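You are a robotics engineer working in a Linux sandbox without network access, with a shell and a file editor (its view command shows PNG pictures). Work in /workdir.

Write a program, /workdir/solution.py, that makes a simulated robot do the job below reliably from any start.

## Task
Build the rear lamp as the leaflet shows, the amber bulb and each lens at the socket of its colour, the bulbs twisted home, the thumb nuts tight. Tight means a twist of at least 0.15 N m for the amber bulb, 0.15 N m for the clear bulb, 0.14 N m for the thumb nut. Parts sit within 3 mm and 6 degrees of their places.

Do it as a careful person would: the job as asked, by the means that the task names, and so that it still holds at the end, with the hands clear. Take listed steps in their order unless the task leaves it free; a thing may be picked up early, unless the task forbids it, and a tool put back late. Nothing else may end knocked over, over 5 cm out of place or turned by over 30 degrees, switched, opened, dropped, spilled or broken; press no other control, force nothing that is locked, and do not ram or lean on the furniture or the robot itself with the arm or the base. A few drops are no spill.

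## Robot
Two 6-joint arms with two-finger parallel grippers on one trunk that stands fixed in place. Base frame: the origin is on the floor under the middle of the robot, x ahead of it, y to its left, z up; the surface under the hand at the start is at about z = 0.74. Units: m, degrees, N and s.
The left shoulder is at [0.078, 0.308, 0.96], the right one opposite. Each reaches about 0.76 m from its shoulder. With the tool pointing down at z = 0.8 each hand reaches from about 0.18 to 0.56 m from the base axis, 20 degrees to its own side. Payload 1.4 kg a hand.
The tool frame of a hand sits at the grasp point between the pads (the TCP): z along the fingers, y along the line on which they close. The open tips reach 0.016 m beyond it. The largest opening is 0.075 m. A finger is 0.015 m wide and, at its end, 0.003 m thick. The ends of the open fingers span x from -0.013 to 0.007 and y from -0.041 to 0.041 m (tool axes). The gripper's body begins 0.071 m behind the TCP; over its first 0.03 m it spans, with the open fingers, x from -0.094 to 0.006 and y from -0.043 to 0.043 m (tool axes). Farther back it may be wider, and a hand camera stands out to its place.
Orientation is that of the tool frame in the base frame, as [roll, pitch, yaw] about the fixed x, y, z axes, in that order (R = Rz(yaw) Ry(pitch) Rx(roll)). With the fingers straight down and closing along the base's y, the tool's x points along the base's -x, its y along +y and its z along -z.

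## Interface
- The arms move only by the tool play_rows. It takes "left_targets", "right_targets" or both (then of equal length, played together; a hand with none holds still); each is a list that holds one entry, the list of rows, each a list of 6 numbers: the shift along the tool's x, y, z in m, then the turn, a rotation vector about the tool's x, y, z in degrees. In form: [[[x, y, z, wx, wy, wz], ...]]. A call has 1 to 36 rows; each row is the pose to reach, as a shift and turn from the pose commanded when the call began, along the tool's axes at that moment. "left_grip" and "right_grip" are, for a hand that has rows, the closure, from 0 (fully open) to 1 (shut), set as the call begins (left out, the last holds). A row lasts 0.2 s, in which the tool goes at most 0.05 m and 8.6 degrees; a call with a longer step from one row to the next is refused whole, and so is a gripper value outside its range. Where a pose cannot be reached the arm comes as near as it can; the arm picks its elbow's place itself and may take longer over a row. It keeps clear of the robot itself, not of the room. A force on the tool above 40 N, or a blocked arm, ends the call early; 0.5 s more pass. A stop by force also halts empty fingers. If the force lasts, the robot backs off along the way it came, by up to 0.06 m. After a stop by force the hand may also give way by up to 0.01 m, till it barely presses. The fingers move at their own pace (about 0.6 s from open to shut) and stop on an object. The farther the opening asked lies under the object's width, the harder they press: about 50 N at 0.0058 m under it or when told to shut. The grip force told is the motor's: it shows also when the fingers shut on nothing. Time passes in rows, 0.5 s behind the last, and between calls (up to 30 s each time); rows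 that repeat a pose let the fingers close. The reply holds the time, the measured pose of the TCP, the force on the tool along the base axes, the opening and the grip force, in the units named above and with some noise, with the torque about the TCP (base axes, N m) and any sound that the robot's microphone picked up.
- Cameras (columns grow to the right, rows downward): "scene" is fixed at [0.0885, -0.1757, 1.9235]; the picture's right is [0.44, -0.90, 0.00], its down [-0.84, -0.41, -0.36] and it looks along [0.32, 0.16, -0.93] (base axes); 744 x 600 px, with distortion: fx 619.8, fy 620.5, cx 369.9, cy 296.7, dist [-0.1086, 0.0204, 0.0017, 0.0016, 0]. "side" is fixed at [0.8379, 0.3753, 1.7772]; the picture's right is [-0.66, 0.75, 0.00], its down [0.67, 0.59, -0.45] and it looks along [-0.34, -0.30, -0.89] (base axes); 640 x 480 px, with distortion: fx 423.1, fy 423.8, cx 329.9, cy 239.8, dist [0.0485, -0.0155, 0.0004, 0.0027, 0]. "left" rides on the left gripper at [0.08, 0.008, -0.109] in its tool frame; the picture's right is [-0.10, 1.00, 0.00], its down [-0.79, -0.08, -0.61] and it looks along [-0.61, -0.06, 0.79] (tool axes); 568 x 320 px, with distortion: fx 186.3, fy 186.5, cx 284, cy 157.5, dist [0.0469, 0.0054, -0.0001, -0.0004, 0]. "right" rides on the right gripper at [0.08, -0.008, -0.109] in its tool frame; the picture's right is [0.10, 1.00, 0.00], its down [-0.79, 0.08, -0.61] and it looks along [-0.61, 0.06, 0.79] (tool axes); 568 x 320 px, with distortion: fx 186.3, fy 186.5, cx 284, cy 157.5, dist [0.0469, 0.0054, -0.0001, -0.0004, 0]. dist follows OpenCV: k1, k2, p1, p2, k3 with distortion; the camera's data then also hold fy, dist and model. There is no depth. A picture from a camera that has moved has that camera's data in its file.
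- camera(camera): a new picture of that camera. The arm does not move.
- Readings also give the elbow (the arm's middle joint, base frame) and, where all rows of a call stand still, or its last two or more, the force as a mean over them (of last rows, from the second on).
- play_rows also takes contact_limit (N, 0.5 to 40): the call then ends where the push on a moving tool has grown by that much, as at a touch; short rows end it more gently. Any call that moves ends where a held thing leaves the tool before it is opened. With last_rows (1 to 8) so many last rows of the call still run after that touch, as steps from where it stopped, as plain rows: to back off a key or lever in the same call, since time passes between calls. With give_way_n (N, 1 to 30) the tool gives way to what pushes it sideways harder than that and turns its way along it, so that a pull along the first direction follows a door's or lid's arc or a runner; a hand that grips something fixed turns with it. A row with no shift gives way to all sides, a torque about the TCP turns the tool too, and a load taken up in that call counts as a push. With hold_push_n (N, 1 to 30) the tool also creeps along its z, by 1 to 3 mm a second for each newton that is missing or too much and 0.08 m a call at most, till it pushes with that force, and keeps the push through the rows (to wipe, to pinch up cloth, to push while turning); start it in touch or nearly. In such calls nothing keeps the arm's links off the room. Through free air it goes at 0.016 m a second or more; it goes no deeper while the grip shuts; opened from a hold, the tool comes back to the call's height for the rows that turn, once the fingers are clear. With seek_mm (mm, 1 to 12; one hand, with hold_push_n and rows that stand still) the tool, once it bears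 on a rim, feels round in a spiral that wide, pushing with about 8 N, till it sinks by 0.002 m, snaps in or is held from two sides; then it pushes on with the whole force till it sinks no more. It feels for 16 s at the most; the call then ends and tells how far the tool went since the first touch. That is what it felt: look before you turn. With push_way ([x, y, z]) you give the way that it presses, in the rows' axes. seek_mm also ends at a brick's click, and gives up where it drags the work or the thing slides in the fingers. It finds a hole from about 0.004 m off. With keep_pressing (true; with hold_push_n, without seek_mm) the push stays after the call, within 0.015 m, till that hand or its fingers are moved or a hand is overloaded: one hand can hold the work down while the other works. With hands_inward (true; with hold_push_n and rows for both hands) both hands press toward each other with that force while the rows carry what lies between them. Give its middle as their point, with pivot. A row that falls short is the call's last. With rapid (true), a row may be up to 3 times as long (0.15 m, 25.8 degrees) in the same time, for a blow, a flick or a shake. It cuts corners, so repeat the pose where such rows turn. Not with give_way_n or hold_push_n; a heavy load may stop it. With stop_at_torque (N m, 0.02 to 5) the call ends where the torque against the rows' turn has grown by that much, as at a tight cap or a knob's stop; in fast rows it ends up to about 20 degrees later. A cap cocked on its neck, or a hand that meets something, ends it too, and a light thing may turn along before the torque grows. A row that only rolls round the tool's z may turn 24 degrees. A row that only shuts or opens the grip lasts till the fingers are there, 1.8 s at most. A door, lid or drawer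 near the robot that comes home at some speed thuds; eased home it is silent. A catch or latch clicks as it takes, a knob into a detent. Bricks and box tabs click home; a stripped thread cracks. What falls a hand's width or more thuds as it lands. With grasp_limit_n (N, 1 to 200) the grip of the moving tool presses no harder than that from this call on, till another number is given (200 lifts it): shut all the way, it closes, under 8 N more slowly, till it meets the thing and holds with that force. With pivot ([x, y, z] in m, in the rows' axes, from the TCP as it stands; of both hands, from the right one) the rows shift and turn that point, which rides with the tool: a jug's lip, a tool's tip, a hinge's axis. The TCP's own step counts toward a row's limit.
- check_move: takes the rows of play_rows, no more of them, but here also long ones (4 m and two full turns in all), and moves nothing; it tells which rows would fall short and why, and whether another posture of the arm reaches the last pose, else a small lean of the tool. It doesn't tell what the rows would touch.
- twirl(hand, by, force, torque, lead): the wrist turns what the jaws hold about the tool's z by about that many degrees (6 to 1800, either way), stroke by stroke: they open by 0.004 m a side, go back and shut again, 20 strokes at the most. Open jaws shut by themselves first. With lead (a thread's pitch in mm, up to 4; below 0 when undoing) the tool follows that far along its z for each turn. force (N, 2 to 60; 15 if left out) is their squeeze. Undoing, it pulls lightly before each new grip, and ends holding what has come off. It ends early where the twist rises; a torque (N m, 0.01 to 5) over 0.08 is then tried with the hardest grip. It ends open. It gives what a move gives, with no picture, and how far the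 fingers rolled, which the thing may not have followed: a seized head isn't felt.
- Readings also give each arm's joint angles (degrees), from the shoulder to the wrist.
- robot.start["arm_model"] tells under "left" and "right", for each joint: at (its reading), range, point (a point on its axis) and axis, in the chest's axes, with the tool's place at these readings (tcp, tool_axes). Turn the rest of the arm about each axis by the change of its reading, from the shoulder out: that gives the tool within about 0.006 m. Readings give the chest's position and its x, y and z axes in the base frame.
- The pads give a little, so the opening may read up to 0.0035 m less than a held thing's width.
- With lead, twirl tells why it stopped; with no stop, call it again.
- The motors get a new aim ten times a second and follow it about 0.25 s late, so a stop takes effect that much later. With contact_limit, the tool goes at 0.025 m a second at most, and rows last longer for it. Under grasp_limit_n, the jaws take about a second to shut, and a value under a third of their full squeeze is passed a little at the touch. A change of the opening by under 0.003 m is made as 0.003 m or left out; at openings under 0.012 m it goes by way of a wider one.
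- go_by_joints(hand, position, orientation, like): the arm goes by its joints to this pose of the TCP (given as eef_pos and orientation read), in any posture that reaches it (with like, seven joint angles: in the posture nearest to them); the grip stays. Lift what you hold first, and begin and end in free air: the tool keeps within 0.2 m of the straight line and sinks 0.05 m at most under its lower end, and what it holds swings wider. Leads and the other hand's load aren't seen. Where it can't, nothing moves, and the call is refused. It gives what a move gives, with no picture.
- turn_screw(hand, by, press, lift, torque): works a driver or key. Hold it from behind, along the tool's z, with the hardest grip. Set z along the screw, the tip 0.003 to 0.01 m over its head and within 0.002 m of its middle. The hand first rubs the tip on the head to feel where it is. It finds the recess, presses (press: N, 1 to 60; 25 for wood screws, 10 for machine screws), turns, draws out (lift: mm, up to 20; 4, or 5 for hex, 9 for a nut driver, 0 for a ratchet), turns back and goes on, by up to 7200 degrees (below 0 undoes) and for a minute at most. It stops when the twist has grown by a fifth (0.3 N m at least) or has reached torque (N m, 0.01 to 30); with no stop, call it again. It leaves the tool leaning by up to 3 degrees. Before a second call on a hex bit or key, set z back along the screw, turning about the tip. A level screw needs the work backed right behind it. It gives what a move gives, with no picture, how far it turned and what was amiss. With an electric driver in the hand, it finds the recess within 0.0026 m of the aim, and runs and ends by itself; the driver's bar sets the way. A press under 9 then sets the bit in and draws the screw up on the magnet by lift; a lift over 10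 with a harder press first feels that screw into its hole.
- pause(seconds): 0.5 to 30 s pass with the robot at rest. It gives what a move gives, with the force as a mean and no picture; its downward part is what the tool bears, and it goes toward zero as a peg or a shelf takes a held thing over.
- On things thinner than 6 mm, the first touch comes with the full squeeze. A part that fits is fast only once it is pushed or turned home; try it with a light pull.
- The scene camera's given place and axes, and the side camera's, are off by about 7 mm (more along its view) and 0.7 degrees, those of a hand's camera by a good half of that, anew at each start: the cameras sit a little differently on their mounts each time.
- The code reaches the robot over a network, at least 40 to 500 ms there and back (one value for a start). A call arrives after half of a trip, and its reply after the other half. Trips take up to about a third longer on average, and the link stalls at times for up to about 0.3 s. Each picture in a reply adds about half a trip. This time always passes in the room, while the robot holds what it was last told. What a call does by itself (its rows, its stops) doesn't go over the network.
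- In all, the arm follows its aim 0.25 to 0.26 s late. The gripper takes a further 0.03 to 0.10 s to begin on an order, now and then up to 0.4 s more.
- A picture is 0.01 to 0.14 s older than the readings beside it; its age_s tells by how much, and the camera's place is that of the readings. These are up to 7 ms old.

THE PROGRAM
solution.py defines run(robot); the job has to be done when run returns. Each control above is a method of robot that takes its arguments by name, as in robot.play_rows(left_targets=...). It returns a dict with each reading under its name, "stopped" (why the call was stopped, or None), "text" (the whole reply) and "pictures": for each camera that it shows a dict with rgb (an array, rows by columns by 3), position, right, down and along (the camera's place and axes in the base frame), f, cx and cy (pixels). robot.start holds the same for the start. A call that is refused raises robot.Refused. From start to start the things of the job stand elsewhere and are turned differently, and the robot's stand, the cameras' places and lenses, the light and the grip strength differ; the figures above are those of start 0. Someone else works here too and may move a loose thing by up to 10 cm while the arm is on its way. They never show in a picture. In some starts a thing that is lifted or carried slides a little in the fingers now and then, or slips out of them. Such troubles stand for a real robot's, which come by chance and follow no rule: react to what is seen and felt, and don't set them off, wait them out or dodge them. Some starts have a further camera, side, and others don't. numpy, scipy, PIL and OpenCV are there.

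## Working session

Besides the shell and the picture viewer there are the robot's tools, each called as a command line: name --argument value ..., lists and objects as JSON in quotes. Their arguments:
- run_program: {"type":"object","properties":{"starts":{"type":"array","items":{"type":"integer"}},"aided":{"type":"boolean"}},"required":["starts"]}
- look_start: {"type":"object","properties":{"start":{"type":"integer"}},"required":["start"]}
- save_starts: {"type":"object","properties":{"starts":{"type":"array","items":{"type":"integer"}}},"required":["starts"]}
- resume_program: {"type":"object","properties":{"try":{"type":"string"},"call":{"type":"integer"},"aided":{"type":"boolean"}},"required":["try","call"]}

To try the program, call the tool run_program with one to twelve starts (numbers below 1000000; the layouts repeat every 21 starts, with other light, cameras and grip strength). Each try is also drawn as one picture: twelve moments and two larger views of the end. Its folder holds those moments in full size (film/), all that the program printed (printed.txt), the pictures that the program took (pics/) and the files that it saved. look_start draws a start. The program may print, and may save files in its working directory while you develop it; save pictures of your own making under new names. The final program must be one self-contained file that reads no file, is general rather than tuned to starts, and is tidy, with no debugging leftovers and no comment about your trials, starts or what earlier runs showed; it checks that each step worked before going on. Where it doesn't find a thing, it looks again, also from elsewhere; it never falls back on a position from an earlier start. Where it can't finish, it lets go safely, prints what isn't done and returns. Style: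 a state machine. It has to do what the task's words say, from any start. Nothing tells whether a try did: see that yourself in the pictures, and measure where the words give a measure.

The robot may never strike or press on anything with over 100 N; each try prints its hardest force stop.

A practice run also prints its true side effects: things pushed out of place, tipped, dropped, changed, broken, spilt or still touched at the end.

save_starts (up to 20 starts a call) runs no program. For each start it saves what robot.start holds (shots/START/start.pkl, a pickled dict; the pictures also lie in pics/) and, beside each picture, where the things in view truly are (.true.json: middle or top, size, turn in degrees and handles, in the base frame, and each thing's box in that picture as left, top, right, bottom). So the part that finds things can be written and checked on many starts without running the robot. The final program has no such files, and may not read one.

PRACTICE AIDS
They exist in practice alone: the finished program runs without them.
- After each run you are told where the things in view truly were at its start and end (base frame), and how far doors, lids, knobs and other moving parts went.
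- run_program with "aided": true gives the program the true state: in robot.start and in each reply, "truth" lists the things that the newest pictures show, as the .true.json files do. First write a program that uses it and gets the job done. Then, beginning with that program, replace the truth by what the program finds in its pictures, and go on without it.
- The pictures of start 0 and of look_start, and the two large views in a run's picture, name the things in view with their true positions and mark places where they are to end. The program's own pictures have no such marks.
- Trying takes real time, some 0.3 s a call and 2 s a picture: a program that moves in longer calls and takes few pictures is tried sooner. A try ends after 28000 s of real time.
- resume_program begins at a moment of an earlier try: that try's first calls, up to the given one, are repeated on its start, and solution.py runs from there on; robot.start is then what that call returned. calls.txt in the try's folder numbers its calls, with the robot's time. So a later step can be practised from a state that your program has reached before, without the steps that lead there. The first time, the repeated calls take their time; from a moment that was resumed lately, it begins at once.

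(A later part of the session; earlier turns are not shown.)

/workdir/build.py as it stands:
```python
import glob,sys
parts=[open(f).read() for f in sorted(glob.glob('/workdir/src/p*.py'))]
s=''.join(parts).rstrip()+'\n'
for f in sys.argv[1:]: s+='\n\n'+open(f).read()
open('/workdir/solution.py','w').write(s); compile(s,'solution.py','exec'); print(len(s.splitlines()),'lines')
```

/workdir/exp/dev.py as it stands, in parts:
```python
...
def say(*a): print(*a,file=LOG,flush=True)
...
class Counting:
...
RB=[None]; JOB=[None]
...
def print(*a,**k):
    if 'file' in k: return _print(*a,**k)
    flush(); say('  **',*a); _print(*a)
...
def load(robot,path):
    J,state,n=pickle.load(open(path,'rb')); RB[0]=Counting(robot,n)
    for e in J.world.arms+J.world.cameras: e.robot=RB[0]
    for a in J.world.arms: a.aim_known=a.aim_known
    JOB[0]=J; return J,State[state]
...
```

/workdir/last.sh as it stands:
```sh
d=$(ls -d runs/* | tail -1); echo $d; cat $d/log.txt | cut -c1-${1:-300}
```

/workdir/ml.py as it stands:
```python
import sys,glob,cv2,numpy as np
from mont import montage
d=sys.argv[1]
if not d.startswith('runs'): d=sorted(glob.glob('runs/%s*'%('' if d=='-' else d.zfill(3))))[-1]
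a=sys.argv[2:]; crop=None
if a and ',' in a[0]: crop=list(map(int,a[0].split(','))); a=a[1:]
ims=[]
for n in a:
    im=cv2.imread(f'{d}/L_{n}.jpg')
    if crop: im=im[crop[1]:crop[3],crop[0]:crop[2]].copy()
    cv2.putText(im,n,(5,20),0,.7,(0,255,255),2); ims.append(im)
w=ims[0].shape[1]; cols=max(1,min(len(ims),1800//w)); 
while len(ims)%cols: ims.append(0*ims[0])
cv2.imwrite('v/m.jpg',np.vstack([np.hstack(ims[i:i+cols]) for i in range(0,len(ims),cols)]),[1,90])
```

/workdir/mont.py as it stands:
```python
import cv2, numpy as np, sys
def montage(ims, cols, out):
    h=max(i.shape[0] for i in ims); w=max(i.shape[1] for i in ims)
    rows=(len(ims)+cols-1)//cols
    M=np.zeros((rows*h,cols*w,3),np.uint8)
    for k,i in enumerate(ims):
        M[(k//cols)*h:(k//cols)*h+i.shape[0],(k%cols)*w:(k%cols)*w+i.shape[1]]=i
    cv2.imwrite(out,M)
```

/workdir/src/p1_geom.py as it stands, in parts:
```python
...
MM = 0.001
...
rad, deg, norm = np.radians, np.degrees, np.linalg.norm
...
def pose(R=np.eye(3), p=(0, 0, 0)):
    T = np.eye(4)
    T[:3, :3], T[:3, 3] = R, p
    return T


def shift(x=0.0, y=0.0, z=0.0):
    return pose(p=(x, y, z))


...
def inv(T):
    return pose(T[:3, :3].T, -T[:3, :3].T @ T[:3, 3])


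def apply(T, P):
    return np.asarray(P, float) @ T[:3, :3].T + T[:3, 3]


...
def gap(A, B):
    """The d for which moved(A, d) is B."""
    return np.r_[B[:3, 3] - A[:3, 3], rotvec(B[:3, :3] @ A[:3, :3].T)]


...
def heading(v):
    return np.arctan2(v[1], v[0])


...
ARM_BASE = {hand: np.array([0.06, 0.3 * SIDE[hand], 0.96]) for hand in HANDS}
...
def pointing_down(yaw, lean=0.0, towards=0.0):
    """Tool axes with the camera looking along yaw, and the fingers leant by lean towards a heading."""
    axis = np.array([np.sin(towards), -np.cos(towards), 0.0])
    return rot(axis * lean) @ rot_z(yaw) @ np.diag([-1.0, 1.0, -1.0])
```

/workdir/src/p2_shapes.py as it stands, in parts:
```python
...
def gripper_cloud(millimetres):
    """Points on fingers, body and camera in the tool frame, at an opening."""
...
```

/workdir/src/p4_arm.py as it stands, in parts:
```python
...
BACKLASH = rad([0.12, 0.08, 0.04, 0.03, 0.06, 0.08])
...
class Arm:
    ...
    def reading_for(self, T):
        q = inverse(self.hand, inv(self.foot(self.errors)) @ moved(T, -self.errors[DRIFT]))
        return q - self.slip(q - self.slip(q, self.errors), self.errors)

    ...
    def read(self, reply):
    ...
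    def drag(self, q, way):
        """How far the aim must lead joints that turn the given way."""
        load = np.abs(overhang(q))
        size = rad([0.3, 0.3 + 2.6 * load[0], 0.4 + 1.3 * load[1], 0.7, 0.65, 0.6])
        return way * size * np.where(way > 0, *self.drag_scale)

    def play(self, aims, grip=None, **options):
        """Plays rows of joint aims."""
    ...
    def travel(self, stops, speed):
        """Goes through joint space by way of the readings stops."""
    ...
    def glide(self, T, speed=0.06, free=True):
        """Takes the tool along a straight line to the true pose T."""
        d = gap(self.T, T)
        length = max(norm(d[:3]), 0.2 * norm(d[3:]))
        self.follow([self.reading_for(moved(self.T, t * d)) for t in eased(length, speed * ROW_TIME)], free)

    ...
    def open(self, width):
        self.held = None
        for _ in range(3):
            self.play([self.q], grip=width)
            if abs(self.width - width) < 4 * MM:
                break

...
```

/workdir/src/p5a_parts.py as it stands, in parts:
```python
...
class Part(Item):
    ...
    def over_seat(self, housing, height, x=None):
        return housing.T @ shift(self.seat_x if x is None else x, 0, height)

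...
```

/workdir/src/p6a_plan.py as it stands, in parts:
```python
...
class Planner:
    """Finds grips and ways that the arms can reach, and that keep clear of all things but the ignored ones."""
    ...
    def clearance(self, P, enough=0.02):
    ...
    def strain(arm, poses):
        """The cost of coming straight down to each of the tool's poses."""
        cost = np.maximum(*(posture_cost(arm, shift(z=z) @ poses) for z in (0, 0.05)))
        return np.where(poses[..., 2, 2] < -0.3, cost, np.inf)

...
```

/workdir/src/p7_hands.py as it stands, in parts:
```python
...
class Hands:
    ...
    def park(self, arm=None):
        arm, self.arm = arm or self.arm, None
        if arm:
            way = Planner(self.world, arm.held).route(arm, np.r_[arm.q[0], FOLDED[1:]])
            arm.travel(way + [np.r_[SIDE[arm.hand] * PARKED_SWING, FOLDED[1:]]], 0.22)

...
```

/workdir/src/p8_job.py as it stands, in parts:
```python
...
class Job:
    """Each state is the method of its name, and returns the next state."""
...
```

View /workdir/runs/035_start0/film.png

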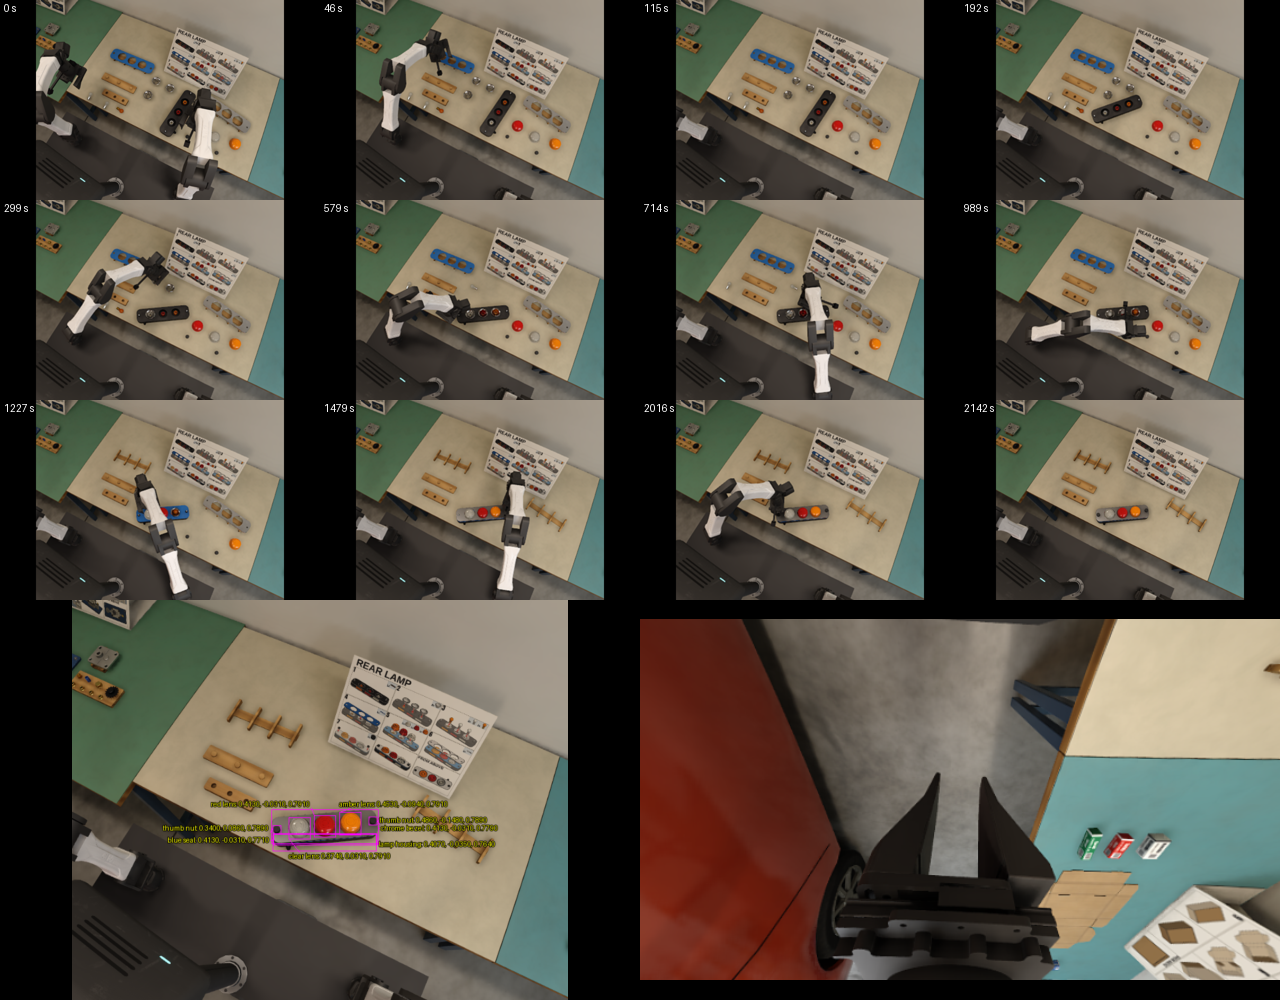

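```bash
cd /workdir; tail -n 1 runs/035_start0/log.txt; grep -n "^  L\|\*\*\|FIT\|release\|settled\|stir" runs/035_start0/log.txt | awk -F: '$1>330' | grep -A6 FIT | cut -c1-170 | tail -n 24; python3 ml.py 35 250,0,850,480 352 359 553 661 953 978 985 1000 1029
```

```text
END END calls 1525 t 2142.0 real 1225 cpu 111 setbacks 6
352:FIT thumb nut @1249 t1750
353:  L1257 bezel? 0.68/219e[-2,-3,1] | housing? 0.49>0.64/17e[-3,-3,0]
354:  ** fit: the housing is not where it was
356:  L1262 bezel? 0.59/97e[-2,-3,1] | nut 1.00/23e[-1,-4,0]t1/0
357:  release thumb nut off [ 0.   0.  -0.9] tilt 0.1 F [1.5 0.5 5. ]
358:  L1268 bezel? 0.69/103e[-2,-3,1] | nut 1.00/37e[-1,-4,0]
360:  L1271 bezel 0.83/378e[-2,-3,0] | housing 0.94/123e[-2,-2,0]
--
368:FIT thumb nut @1289 t1805
369:  L1291 bezel 0.84/126e[-3,-2,-2] | housing 0.92/50e[-2,-2,0] | nut 1.00/22e[-2,-4,-1]
370:  L1295 housing 0.94/50e[-2,-2,0] | nut 0.89/22e[-2,-3,-1]
371:  settled [-0.5  0.1 -1.9] 4
372:  release thumb nut off [-2.1  1.5 -0.2] tilt 0.5 F [0.8 1.1 4.5]
375:  L1310 bezel 0.91/274e[-1,-3,-2] | housing 0.92/45e[-1,-3,0]
376:  L1316 bezel 0.78/238e[-1,-3,-2] | housing 0.95/47e[-1,-3,0]
```

View /workdir/v/m.jpg

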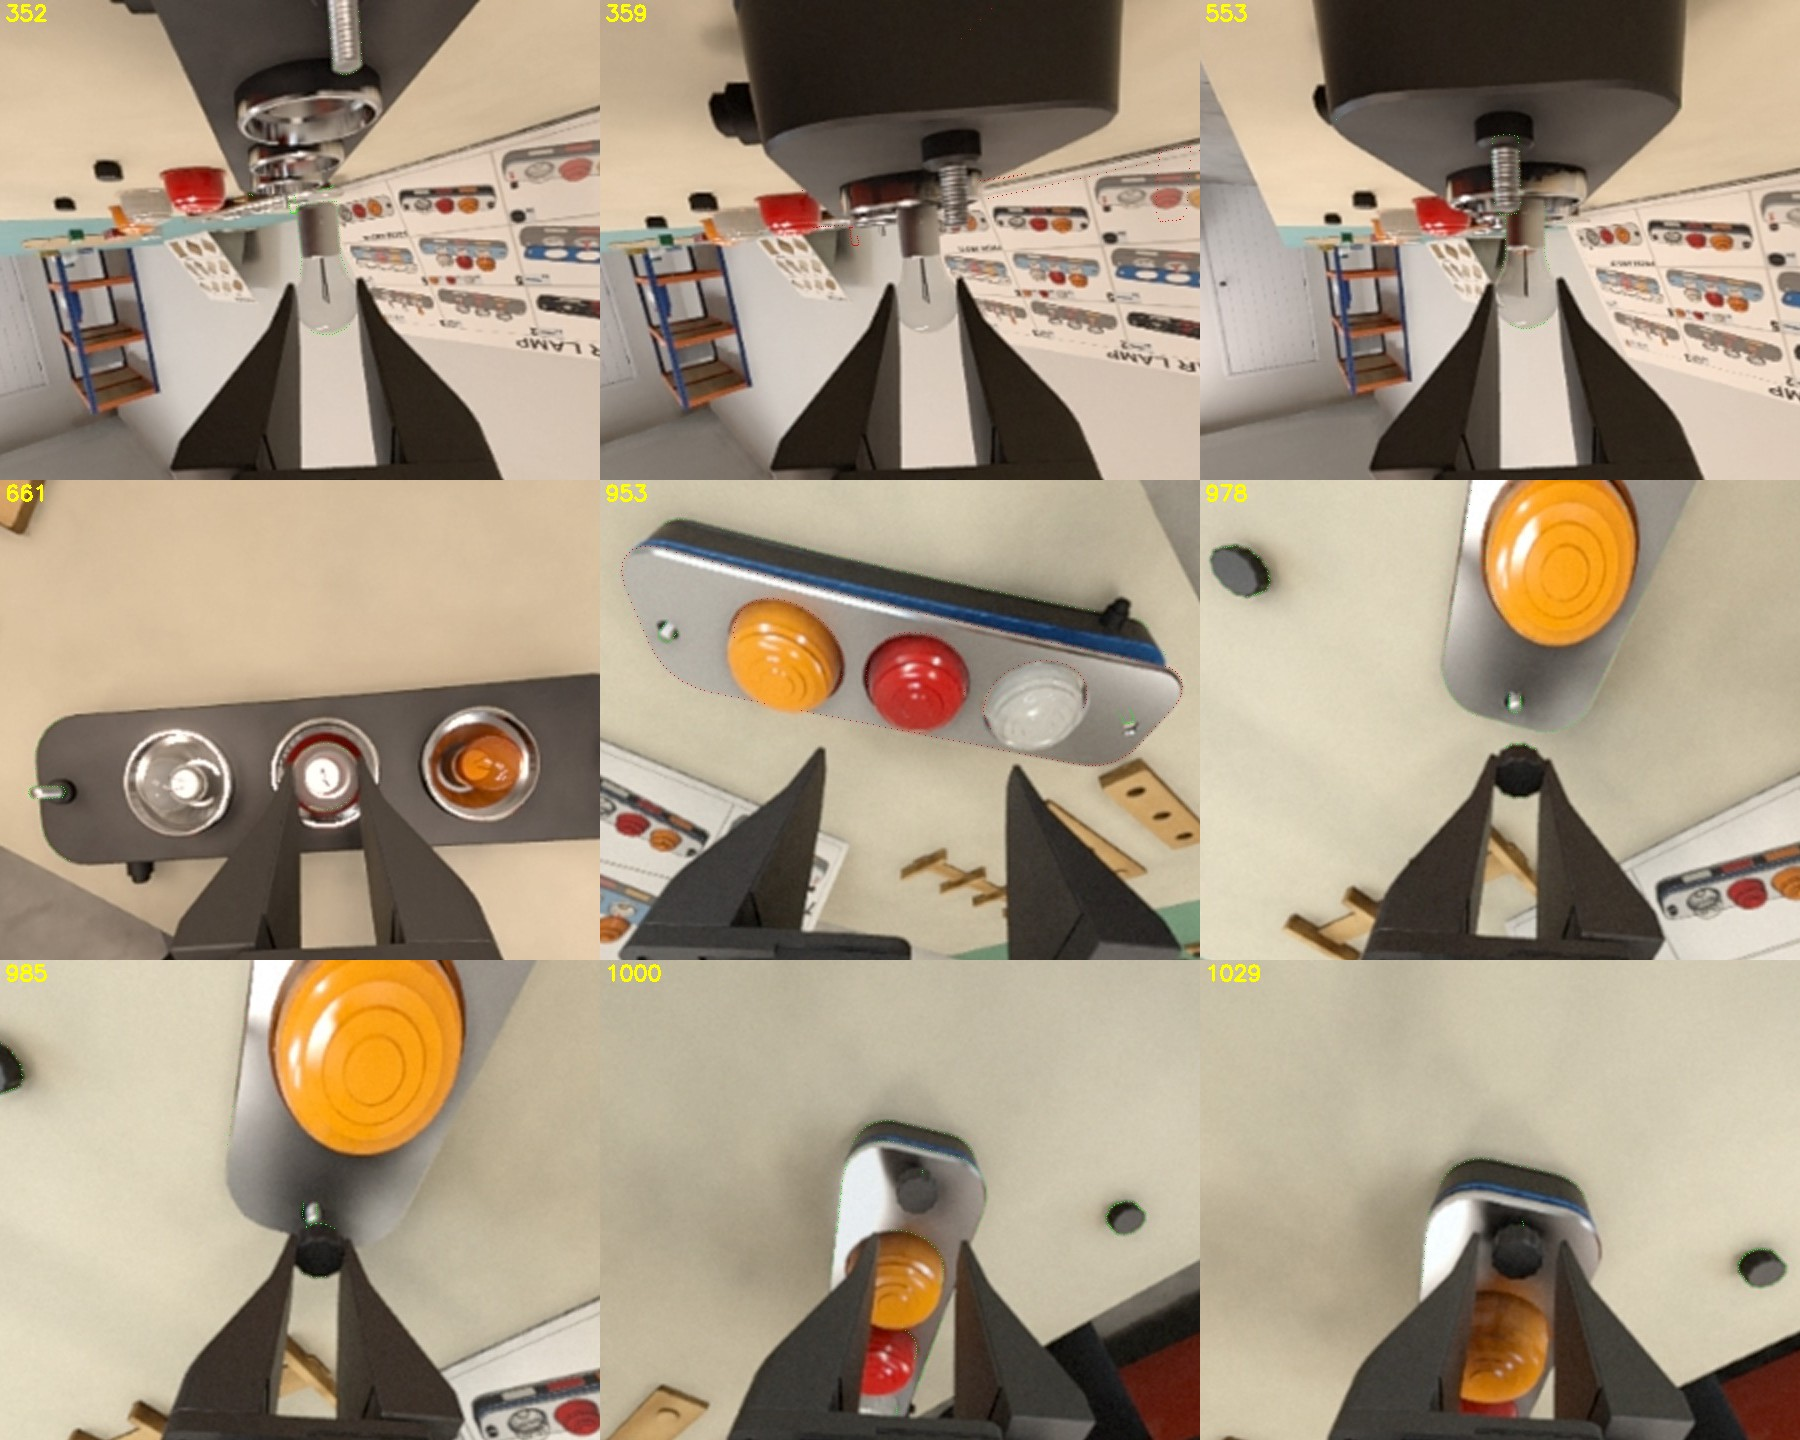

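```bash
cd /workdir && cat lib.py && cat > ckl.py <<'E'
import pickle,sys,types,glob
src=''.join(open(f).read() for f in sorted(glob.glob('/workdir/src/p*.py')))
sol=types.ModuleType('sol'); sys.modules['sol']=sol; exec(compile(src,'src','exec'),sol.__dict__); globals().update({k:v for k,v in sol.__dict__.items() if k[0]!='_'})
np.set_printoptions(precision=1,suppress=True,linewidth=200)
def ck(run,n):
    J,s,_=pickle.load(open(glob.glob(f'/workdir/runs/{run:03d}_*')[0]+f'/ck_{n}.pkl','rb')); return J,J.world
E
python3 - <<'E'
from ckl import *
import json,glob
fs=sorted(glob.glob('runs/035_start0/pics/*t.json'),key=lambda f:int(f.split('/')[-1].split('_')[0]))
print(len(fs)); P=[(int(f.split('/')[-1].split('_')[0]),np.array(json.load(open(f))['position'])) for f in fs]
print(' '.join(f"{norm(a[1]-b[1])*1e3:.1f}" if norm(a[1]-b[1])<.006 else '|' for a,b in zip(P,P[1:]))[:700]); print(open(fs[9]).read()[:400])
for n in (311,419):
    J,w=ck(35,n); a=J.hands.arm; p=a.held; pl=Planner(w,p); goal=p.over_seat(w.housing,(p.aim+p.entered)/2)
    poses=goal@p.spins@inv(p.local); st=pl.strain(a,poses)
    for i in np.nonzero(st<np.inf)[0]:
        c=gripper_cloud(36); e=c[:,2]>-.02
        print(n,i,round(st[i],1),deg(a.reading_for(poses[i])),round(pl.clearance(apply(poses[i],c[e]))*1e3,1),round(pl.clearance(apply(poses[i],c[~e]))*1e3,1),round(deg(np.arccos(-poses[i][2,2]))))
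E
```

```text
import glob
for f in sorted(glob.glob('/workdir/src/p*.py')): exec(compile(open(f).read(),f,'exec'),globals())
import pickle
from mont import montage
np.set_printoptions(precision=2,suppress=True,linewidth=200)
def overlay(view,sets,k=3,box=None):
    im=cv2.resize((255*(view.rgb[...,::-1]/255.)**0.75).astype(np.uint8),None,fx=k,fy=k,interpolation=cv2.INTER_CUBIC)
    for pts,col in sets:
        for u in pts: cv2.circle(im,tuple(np.round((u+0.5)*k-0.5).astype(int)),1 if k>2.5 else 0,col,-1)
    if box is not None:
        im=cv2.copyMakeBorder(im,600,600,600,600,0); x,y,w,h=[int(b*k) for b in box]; im=im[600+y-h:600+y+h,600+x-w:600+x+w]
    return im
393
| | 0.1 0.1 | 0.1 0.0 | 1.0 0.1 | 0.2 0.1 | 0.5 0.1 | 0.7 | 1.0 0.1 | | | | 0.7 0.2 | 0.3 | | 1.0 | 0.1 0.1 | | 0.6 0.2 | | 0.2 0.1 | 1.0 | 2.1 | 1.3 | 0.9 | 0.6 | 1.3 | 0.5 | 0.2 | 0.5 0.3 | 1.4 0.1 | 1.6 | 0.1 0.2 | 0.7 0.1 | 0.2 | 0.4 | 0.7 | | 1.3 | 0.9 0.1 | 0.1 | | 0.5 0.3 | 0.0 0.0 | 1.2 0.1 | 0.4 | | | 0.2 0.1 5.2 | 0.4 | 0.2 0.0 | 0.1 0.1 | 0.8 0.1 | 0.3 0.2 | 0.2 0.1 2.7 0.4 0.3 | 0.7 | 5.9 | 0.2 0.1 | 0.2 0.1 | 0.2 0.2 | 0.5 0.2 | 0.3 0.2 | 0.4 0.1 | 0.1 0.1 | 0.3 0.2 | 0.1 0.2 | 0.5 0.3 | 0.2 0.1 | 0.2 0.1 | 1.0 | 0.5 0.1 | | 0.6 0.1 | 0.4 0.2 | 0.5 0.1 | 0.5 0.2 | 0.7 0.1 | | 0.3 | 0.5 0.1 | | 0.2 0.1 | 0.3 0.1 | 0.4 0.1 | 0.1 0.1 | 0.6 0.1 | 0.7 0.1 | 0.1 0.2 | 1.1 0.2 | 0.2 | 
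{"position": [0.3245, 0.035, 0.9478], "right": [0.7709, 0.635, 0.0494], "down": [0.21, -0.3267, 0.9215], "along": [0.6014, -0.7, -0.3853], "f": 186.3, "cx": 284.0, "cy": 157.5, "fy": 186.5, "dist": [0.0469, 0.0054, -0.0001, -0.0004, 0], "model": "radial", "age_s": 0.04}
311 0 0.0 [-28.5  33.4 143.5 -53.5  28.3   5.8] 0.4 10.0 66
311 1 0.0 [-32.6  33.1 146.8 -59.4  15.7  -1.2] 0.4 10.0 66
311 2 0.1 [-37.3  32.9 148.6 -62.1   2.4  -7.5] 0.4 10.0 66
311 3 0.1 [-42.2  32.8 148.6 -61.6 -11.2 -13.6] 0.4 10.0 66
311 4 0.0 [-47.   32.6 146.9 -58.  -24.4 -20.1] 0.4 9.1 66
311 5 0.0 [-51.1  32.7 143.4 -50.8 -36.9 -27.7] 0.4 9.9 66
311 6 0.0 [-54.4  33.  138.1 -39.7 -48.  -37.2] 0.4 9.8 66
311 7 0.0 [-56.8  34.2 130.6 -23.2 -57.4 -49.9] 0.4 9.8 66
311 8 0.1 [-58.4  37.  119.8   0.1 -64.3 -67.7] 0.4 9.7 66
311 9 0.2 [-59.1  43.1 104.7  29.8 -67.7 -90.5] 0.4 9.7 66
311 31 0.1 [-20.6  50.5  90.5  48.8  63.8  85.1] 0.4 1.0 66
311 32 0.1 [-20.6  42.1 108.4  17.   62.5  60.9] 0.4 1.0 66
311 33 0.0 [-21.3  37.4 121.9 -10.2  57.6  40.2] 0.4 1.7 66
311 34 0.0 [-22.9  35.1 131.5 -30.2  49.7  25.1] 0.4 2.0 66
311 35 0.0 [-25.2  34.  138.4 -44.1  39.8  14.1] 0.4 1.2 66
419 0 0.0 [-41.5  46.3 104.4 -22.9   9.7  10.2] -2.6 -8.1 58
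419 1 0.0 [-44.5  45.9 105.5 -24.3  -1.1   3.2] -2.6 -7.0 58
419 2 0.0 [-47.4  46.2 104.6 -23.1 -11.9  -3.8] -2.6 2.5 58
419 3 0.0 [-50.2  47.2 101.7 -19.2 -22.5 -11.1] -2.6 14.7 58
419 4 0.0 [-52.7  49.   96.7 -12.4 -32.4 -19.3] -2.6 17.7 58
419 5 0.0 [-54.7  51.8  89.3  -2.1 -41.3 -29. ] -2.6 17.7 58
419 6 0.0 [-56.2  56.1  78.5  12.5 -49.  -40.7] -2.6 17.7 58
419 7 0.0 [-57.2  63.3  62.1  33.1 -54.9 -55.1] -2.6 17.7 58
419 31 0.1 [-31.9  64.8  59.2  37.2  51.8  64.1] -2.6 17.1 58
419 32 0.0 [-32.9  56.9  77.   15.   46.3  48.7] -2.6 17.1 58
419 33 0.0 [-34.4  52.3  88.4  -0.6  38.9  36.3] -2.6 9.5 58
419 34 0.0 [-36.3  49.4  96.1 -11.5  30.   26.2] -2.6 -2.8 58
419 35 0.0 [-38.8  47.5 101.3 -18.7  20.2  17.7] -2.6 -8.7 58
```

```bash
cd /workdir && cat > exp/y.py <<'E'
def run(robot):
    RB[0]=R=Counting(robot); J=Job(R); a=J.world.arms[0]; J.hands.park(J.world.arms[1])
    for (x,y,lean,yaw) in [(.376,.03,10,0),(.326,.205,-22,40),(.45,-.09,55,0),(.55,.1,25,0),(.35,.35,0,30)]:
        h=heading(np.array([x,y,0])-ARM_BASE['left'])+rad(yaw); T=pose(pointing_down(h,rad(lean),h),(x,y,.84))
        a.travel([a.reading_for(shift(z=.035)@T)],.2); a.glide(T,.04); goal=a.reading_for(T)
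        say('pose',deg(goal),'miss',gap(T,a.T)[:3]*1e3,'dq*10',deg(a.q-goal)*10)
        above=a.reading_for(shift(z=8*MM)@T); way=np.where(goal>above,1,-1)
        run_up=np.maximum(np.abs(goal-above),rad([.5,0,.5,.8,.8,.8]))*way; lead=a.drag(goal,way); say(' runup*10',deg(run_up)*10)
        for i in range(5):
            a.play([goal-run_up-lead]*3+[goal+lead-t*run_up for t in (1,.7,.4,.15,0)])
            m=gap(T,a.T)[:3]*1e3; e=deg(a.q-goal)*10; q=a.q
            a.read(R.pause(seconds=1))
            say('  lead*10',np.round(deg(lead)*10),'dq*10',np.round(e),'creep',np.round(deg(a.q-q)*10),m,gap(T,a.T)[:3]*1e3)
            if i>=2: lead+=.8*(goal+BACKLASH*way-q)
E
python3 build.py exp/dev.py exp/y.py
```

```text
2346 lines
```

run_program --starts '[0]'

```text
start 0: the program ran to its end; ended at 128 s after 63 calls; force stops 0; side effects: none; picture: runs/036_start0/film.png
truly, at the start (base frame, m): lamp housing middle [0.462, -0.117, 0.764], turned 173.0 degrees; reflector bowl middle [0.479, 0.098, 0.756], turned -64.0 degrees; amber lens middle [0.442, -0.479, 0.759], turned 168.0 degrees; reflector bowl middle [0.584, 0.096, 0.756], turned 13.0 degrees; red lens middle [0.444, -0.245, 0.759], turned 2.0 degrees; reflector bowl middle [0.579, -0.001, 0.756], turned -159.0 degrees; clear lens middle [0.427, -0.356, 0.759], turned -78.0 degrees; blue seal middle [0.65, 0.306, 0.758], turned -89.0 degrees; chrome bezel middle [0.584, -0.371, 0.76], turned -100.0 degrees; amber bulb middle [0.326, 0.207, 0.751], turned 19.0 degrees; clear bulb middle [0.314, 0.299, 0.751], turned 114.0 degrees; clear bulb middle [0.319, 0.421, 0.751], turned 124.0 degrees; thumb nut middle [0.36, -0.216, 0.747], turned -160.0 degrees; thumb nut middle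 [0.349, -0.401, 0.747], turned 122.0 degrees; bulb block middle [0.383, 0.276, 0.748], turned -90.0 degrees; reflector block middle [0.478, 0.306, 0.747], turned -90.0 degrees
truly, at the end (base frame, m): lamp housing middle [0.462, -0.117, 0.764], turned 173.0 degrees; reflector bowl middle [0.527, 0.118, 0.756], turned -64.0 degrees; amber lens middle [0.442, -0.479, 0.759], turned 168.0 degrees; reflector bowl middle [0.584, 0.096, 0.756], turned 13.0 degrees; red lens middle [0.444, -0.245, 0.759], turned 2.0 degrees; reflector bowl middle [0.579, -0.001, 0.756], turned -159.0 degrees; clear lens middle [0.427, -0.356, 0.759], turned -78.0 degrees; blue seal middle [0.65, 0.306, 0.758], turned -89.0 degrees; chrome bezel middle [0.584, -0.371, 0.76], turned -100.0 degrees; amber bulb middle [0.326, 0.207, 0.751], turned 19.0 degrees; clear bulb middle [0.314, 0.299, 0.751], turned 114.0 degrees; clear bulb middle [0.319, 0.421, 0.751], turned 124.0 degrees; thumb nut middle [0.36, -0.216, 0.747], turned -160.0 degrees; thumb nut middle [0.349, -0.401, 0.747], turned 122.0 degrees; bulb block middle [0.383, 0.276, 0.748], turned -90.0 degrees; reflector block middle [0.478, 0.306, 0.747], turned -90.0 degrees
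```

```bash
cd /workdir && sh last.sh 200 | grep -v "^END" | sed 's/\.\([] ]\)/\1/g; s/  */ /g'
```

```text
runs/036_start0
pose [-40.5 37.3 86.3 46.4 -0 0 ] miss [-1.6 1.1 -2.6] dq*10 [-1.4 4.3 0.9 1.8 0.1 0.5]
 runup*10 [ -5 6 9.3 -15.3 -8 -8 ]
 lead*10 [-3 14 7 -7 -7 -7] dq*10 [ 0 3 1 0 -2 -1] creep [-0 1 -0 -1 -0 -1] [-0.8 1.1 -2.7] [-0.6 0.9 -2.7]
 lead*10 [-3 14 7 -7 -7 -7] dq*10 [-0 1 4 -1 -2 -1] creep [-0 0 0 -0 -1 1] [-1.4 1.6 -3 ] [-1.2 1.7 -3.1]
 lead*10 [-3 14 7 -7 -7 -7] dq*10 [ 1 -0 4 -0 -1 1] creep [ 0 0 0 -0 0 0] [-1.3 1.7 -2.1] [-1.3 1.7 -2.1]
 lead*10 [-5 14 5 -7 -6 -8] dq*10 [-1 3 1 3 -0 -3] creep [-1 0 -0 -0 -1 0] [-1.9 1.6 -1.8] [-2.2 1.1 -1.9]
 lead*10 [ -4 13 4 -10 -6 -7] dq*10 [ 1 0 -3 -1 0 3] creep [ 0 0 -0 -0 0 0] [ 0.8 -0.9 0.1] [ 1 -1 0.1]
pose [ -9.3 35.7 98.3 65.4 10.7 -27.8] miss [-0.1 0.5 0.1] dq*10 [ 1.4 0.8 0 0.8 -0.9 -0.8]
 runup*10 [ -5 8.6 6.3 -14.9 -8 -8 ]
 lead*10 [-3 10 7 -7 -7 -7] dq*10 [-0 -1 1 -1 1 -3] creep [-0 0 -0 0 -1 -0] [-0.3 -0.1 0 ] [-0.3 -0.1 0 ]
 lead*10 [-3 10 7 -7 -7 -7] dq*10 [-1 5 1 0 -0 -1] creep [-0 -0 0 -0 0 -0] [-1.3 0.1 -1.9] [-1.3 0.1 -1.9]
 lead*10 [-3 10 7 -7 -7 -7] dq*10 [ 2 4 0 -0 -1 2] creep [ 0 0 -0 -0 -0 0] [-1.3 0.6 -1.9] [-1.1 0.6 -1.9]
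 lead*10 [-5 8 7 -8 -6 -9] dq*10 [-0 -1 -1 2 -0 -1] creep [-0 1 -0 -0 -0 1] [-0.2 0.3 0.7] [-0.2 0.3 0.7]
 lead*10 [ -6 10 8 -10 -7 -9] dq*10 [-3 -0 -1 -1 -0 -3] creep [ 0 1 -0 -0 -0 0] [ 0.5 -1.2 0.2] [ 0.7 -1.2 0.1]
pose [-45 37.6 104.1 -16.7 -0 0 ] miss [-1.3 3.6 -4.8] dq*10 [-0.1 2.5 2.5 6 -2.5 1.1]
 runup*10 [ -5 10.5 5 -14.5 -8 -8 ]
 lead*10 [ -3 15 8 -10 -6 -7] dq*10 [ 1 0 1 5 1 -1] creep [-0 0 1 -2 -0 0] [-1.4 2.8 -3.9] [-1.1 2.5 -3.5]
 lead*10 [ -3 15 8 -10 -6 -7] dq*10 [-0 5 -0 1 -2 -0] creep [ 0 0 0 -1 0 -1] [ 0 2 -4.6] [ 0.3 1.8 -4.4]
 lead*10 [ -3 15 8 -10 -6 -7] dq*10 [ 1 3 3 -3 2 1] creep [-1 0 -0 1 -2 -1] [-0.7 1.5 -4.6] [-0.6 1.7 -4.6]
 lead*10 [-4 13 5 -7 -9 -9] dq*10 [ 0 1 1 3 -2 -1] creep [-0 0 0 -0 -0 -0] [-0.5 2.5 -3.2] [-0.5 2.5 -3.2]
 lead*10 [ -5 13 4 -10 -8 -9] dq*10 [-2 0 1 3 -3 -3] creep [-1 -0 1 -1 -1 -1] [-1.5 1.6 -3.1] [-1.8 0.8 -2.6]
pose [-22.2 49.7 66.6 38.8 -0 -0 ] miss [-0.9 0.3 -3.2] dq*10 [1.3 4.4 0.3 0.3 2.1 0.2]
 runup*10 [ -5 4.5 10.5 -14.9 -8 -8 ]
 lead*10 [ -3 16 7 -10 -6 -7] dq*10 [ 1 1 3 -1 1 1] creep [-0 0 0 -0 -0 -0] [-1.4 0.5 -2.7] [-1.4 0.5 -2.7]
 lead*10 [ -3 16 7 -10 -6 -7] dq*10 [ 1 3 2 -2 1 -1] creep [-0 0 -0 -0 -0 -0] [-0.9 0.4 -3.3] [-0.8 0.4 -3.5]
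 lead*10 [ -3 16 7 -10 -6 -7] dq*10 [-0 0 8 -8 -1 -2] creep [-0 0 0 -0 -0 -0] [-1 0.8 -4.5] [-0.9 0.8 -4.6]
 lead*10 [-4 16 1 -4 -6 -6] dq*10 [ 1 5 5 4 -1 0] creep [-0 0 -0 0 -1 -0] [-4.3 2.3 -6.5] [-4.2 2.5 -6.5]
 lead*10 [-5 13 -3 -7 -6 -7] dq*10 [-1 2 3 3 0 -1] creep [-0 0 -1 0 -1 1] [-3.4 1.2 -4.8] [-3.2 0.8 -4.5]
pose [ 13.6 21 112.8 46.2 -0 -26.2] miss [ 0.8 -0.1 -0.8] dq*10 [-0.7 4.2 -2.4 0.4 -2.2 -2.9]
 runup*10 [ -5 8.6 8.7 -17.2 -8 -8 ]
 lead*10 [ -3 9 7 -10 -6 -8] dq*10 [ 2 -0 0 -2 0 0] creep [-0 -0 1 -1 -0 -1] [ 0.7 0.9 -0.3] [ 0.8 0.9 -0.4]
 lead*10 [ -3 9 7 -10 -6 -8] dq*10 [ 0 -2 2 -2 -2 1] creep [-1 0 0 -0 -0 -1] [-0.2 0.9 -0.4] [-0.2 0.6 -0.4]
 lead*10 [ -3 9 7 -10 -6 -8] dq*10 [ 2 1 1 -2 -1 2] creep [-0 -0 2 -4 0 -1] [-0.2 0.7 -0.5] [ 0.5 0.9 -1.2]
 lead*10 [ -5 10 6 -9 -6 -10] dq*10 [-1 0 2 -4 -2 -1] creep [ 0 0 0 -0 -0 -1] [-0 0.3 -1 ] [ 0 0.2 -1 ]
 lead*10 [ -5 10 5 -6 -5 -10] dq*10 [-1 4 -2 2 1 1] creep [-1 -0 0 -1 -0 -1] [-0.6 -0.4 -1.1] [-0.4 -0.4 -1.1]
```

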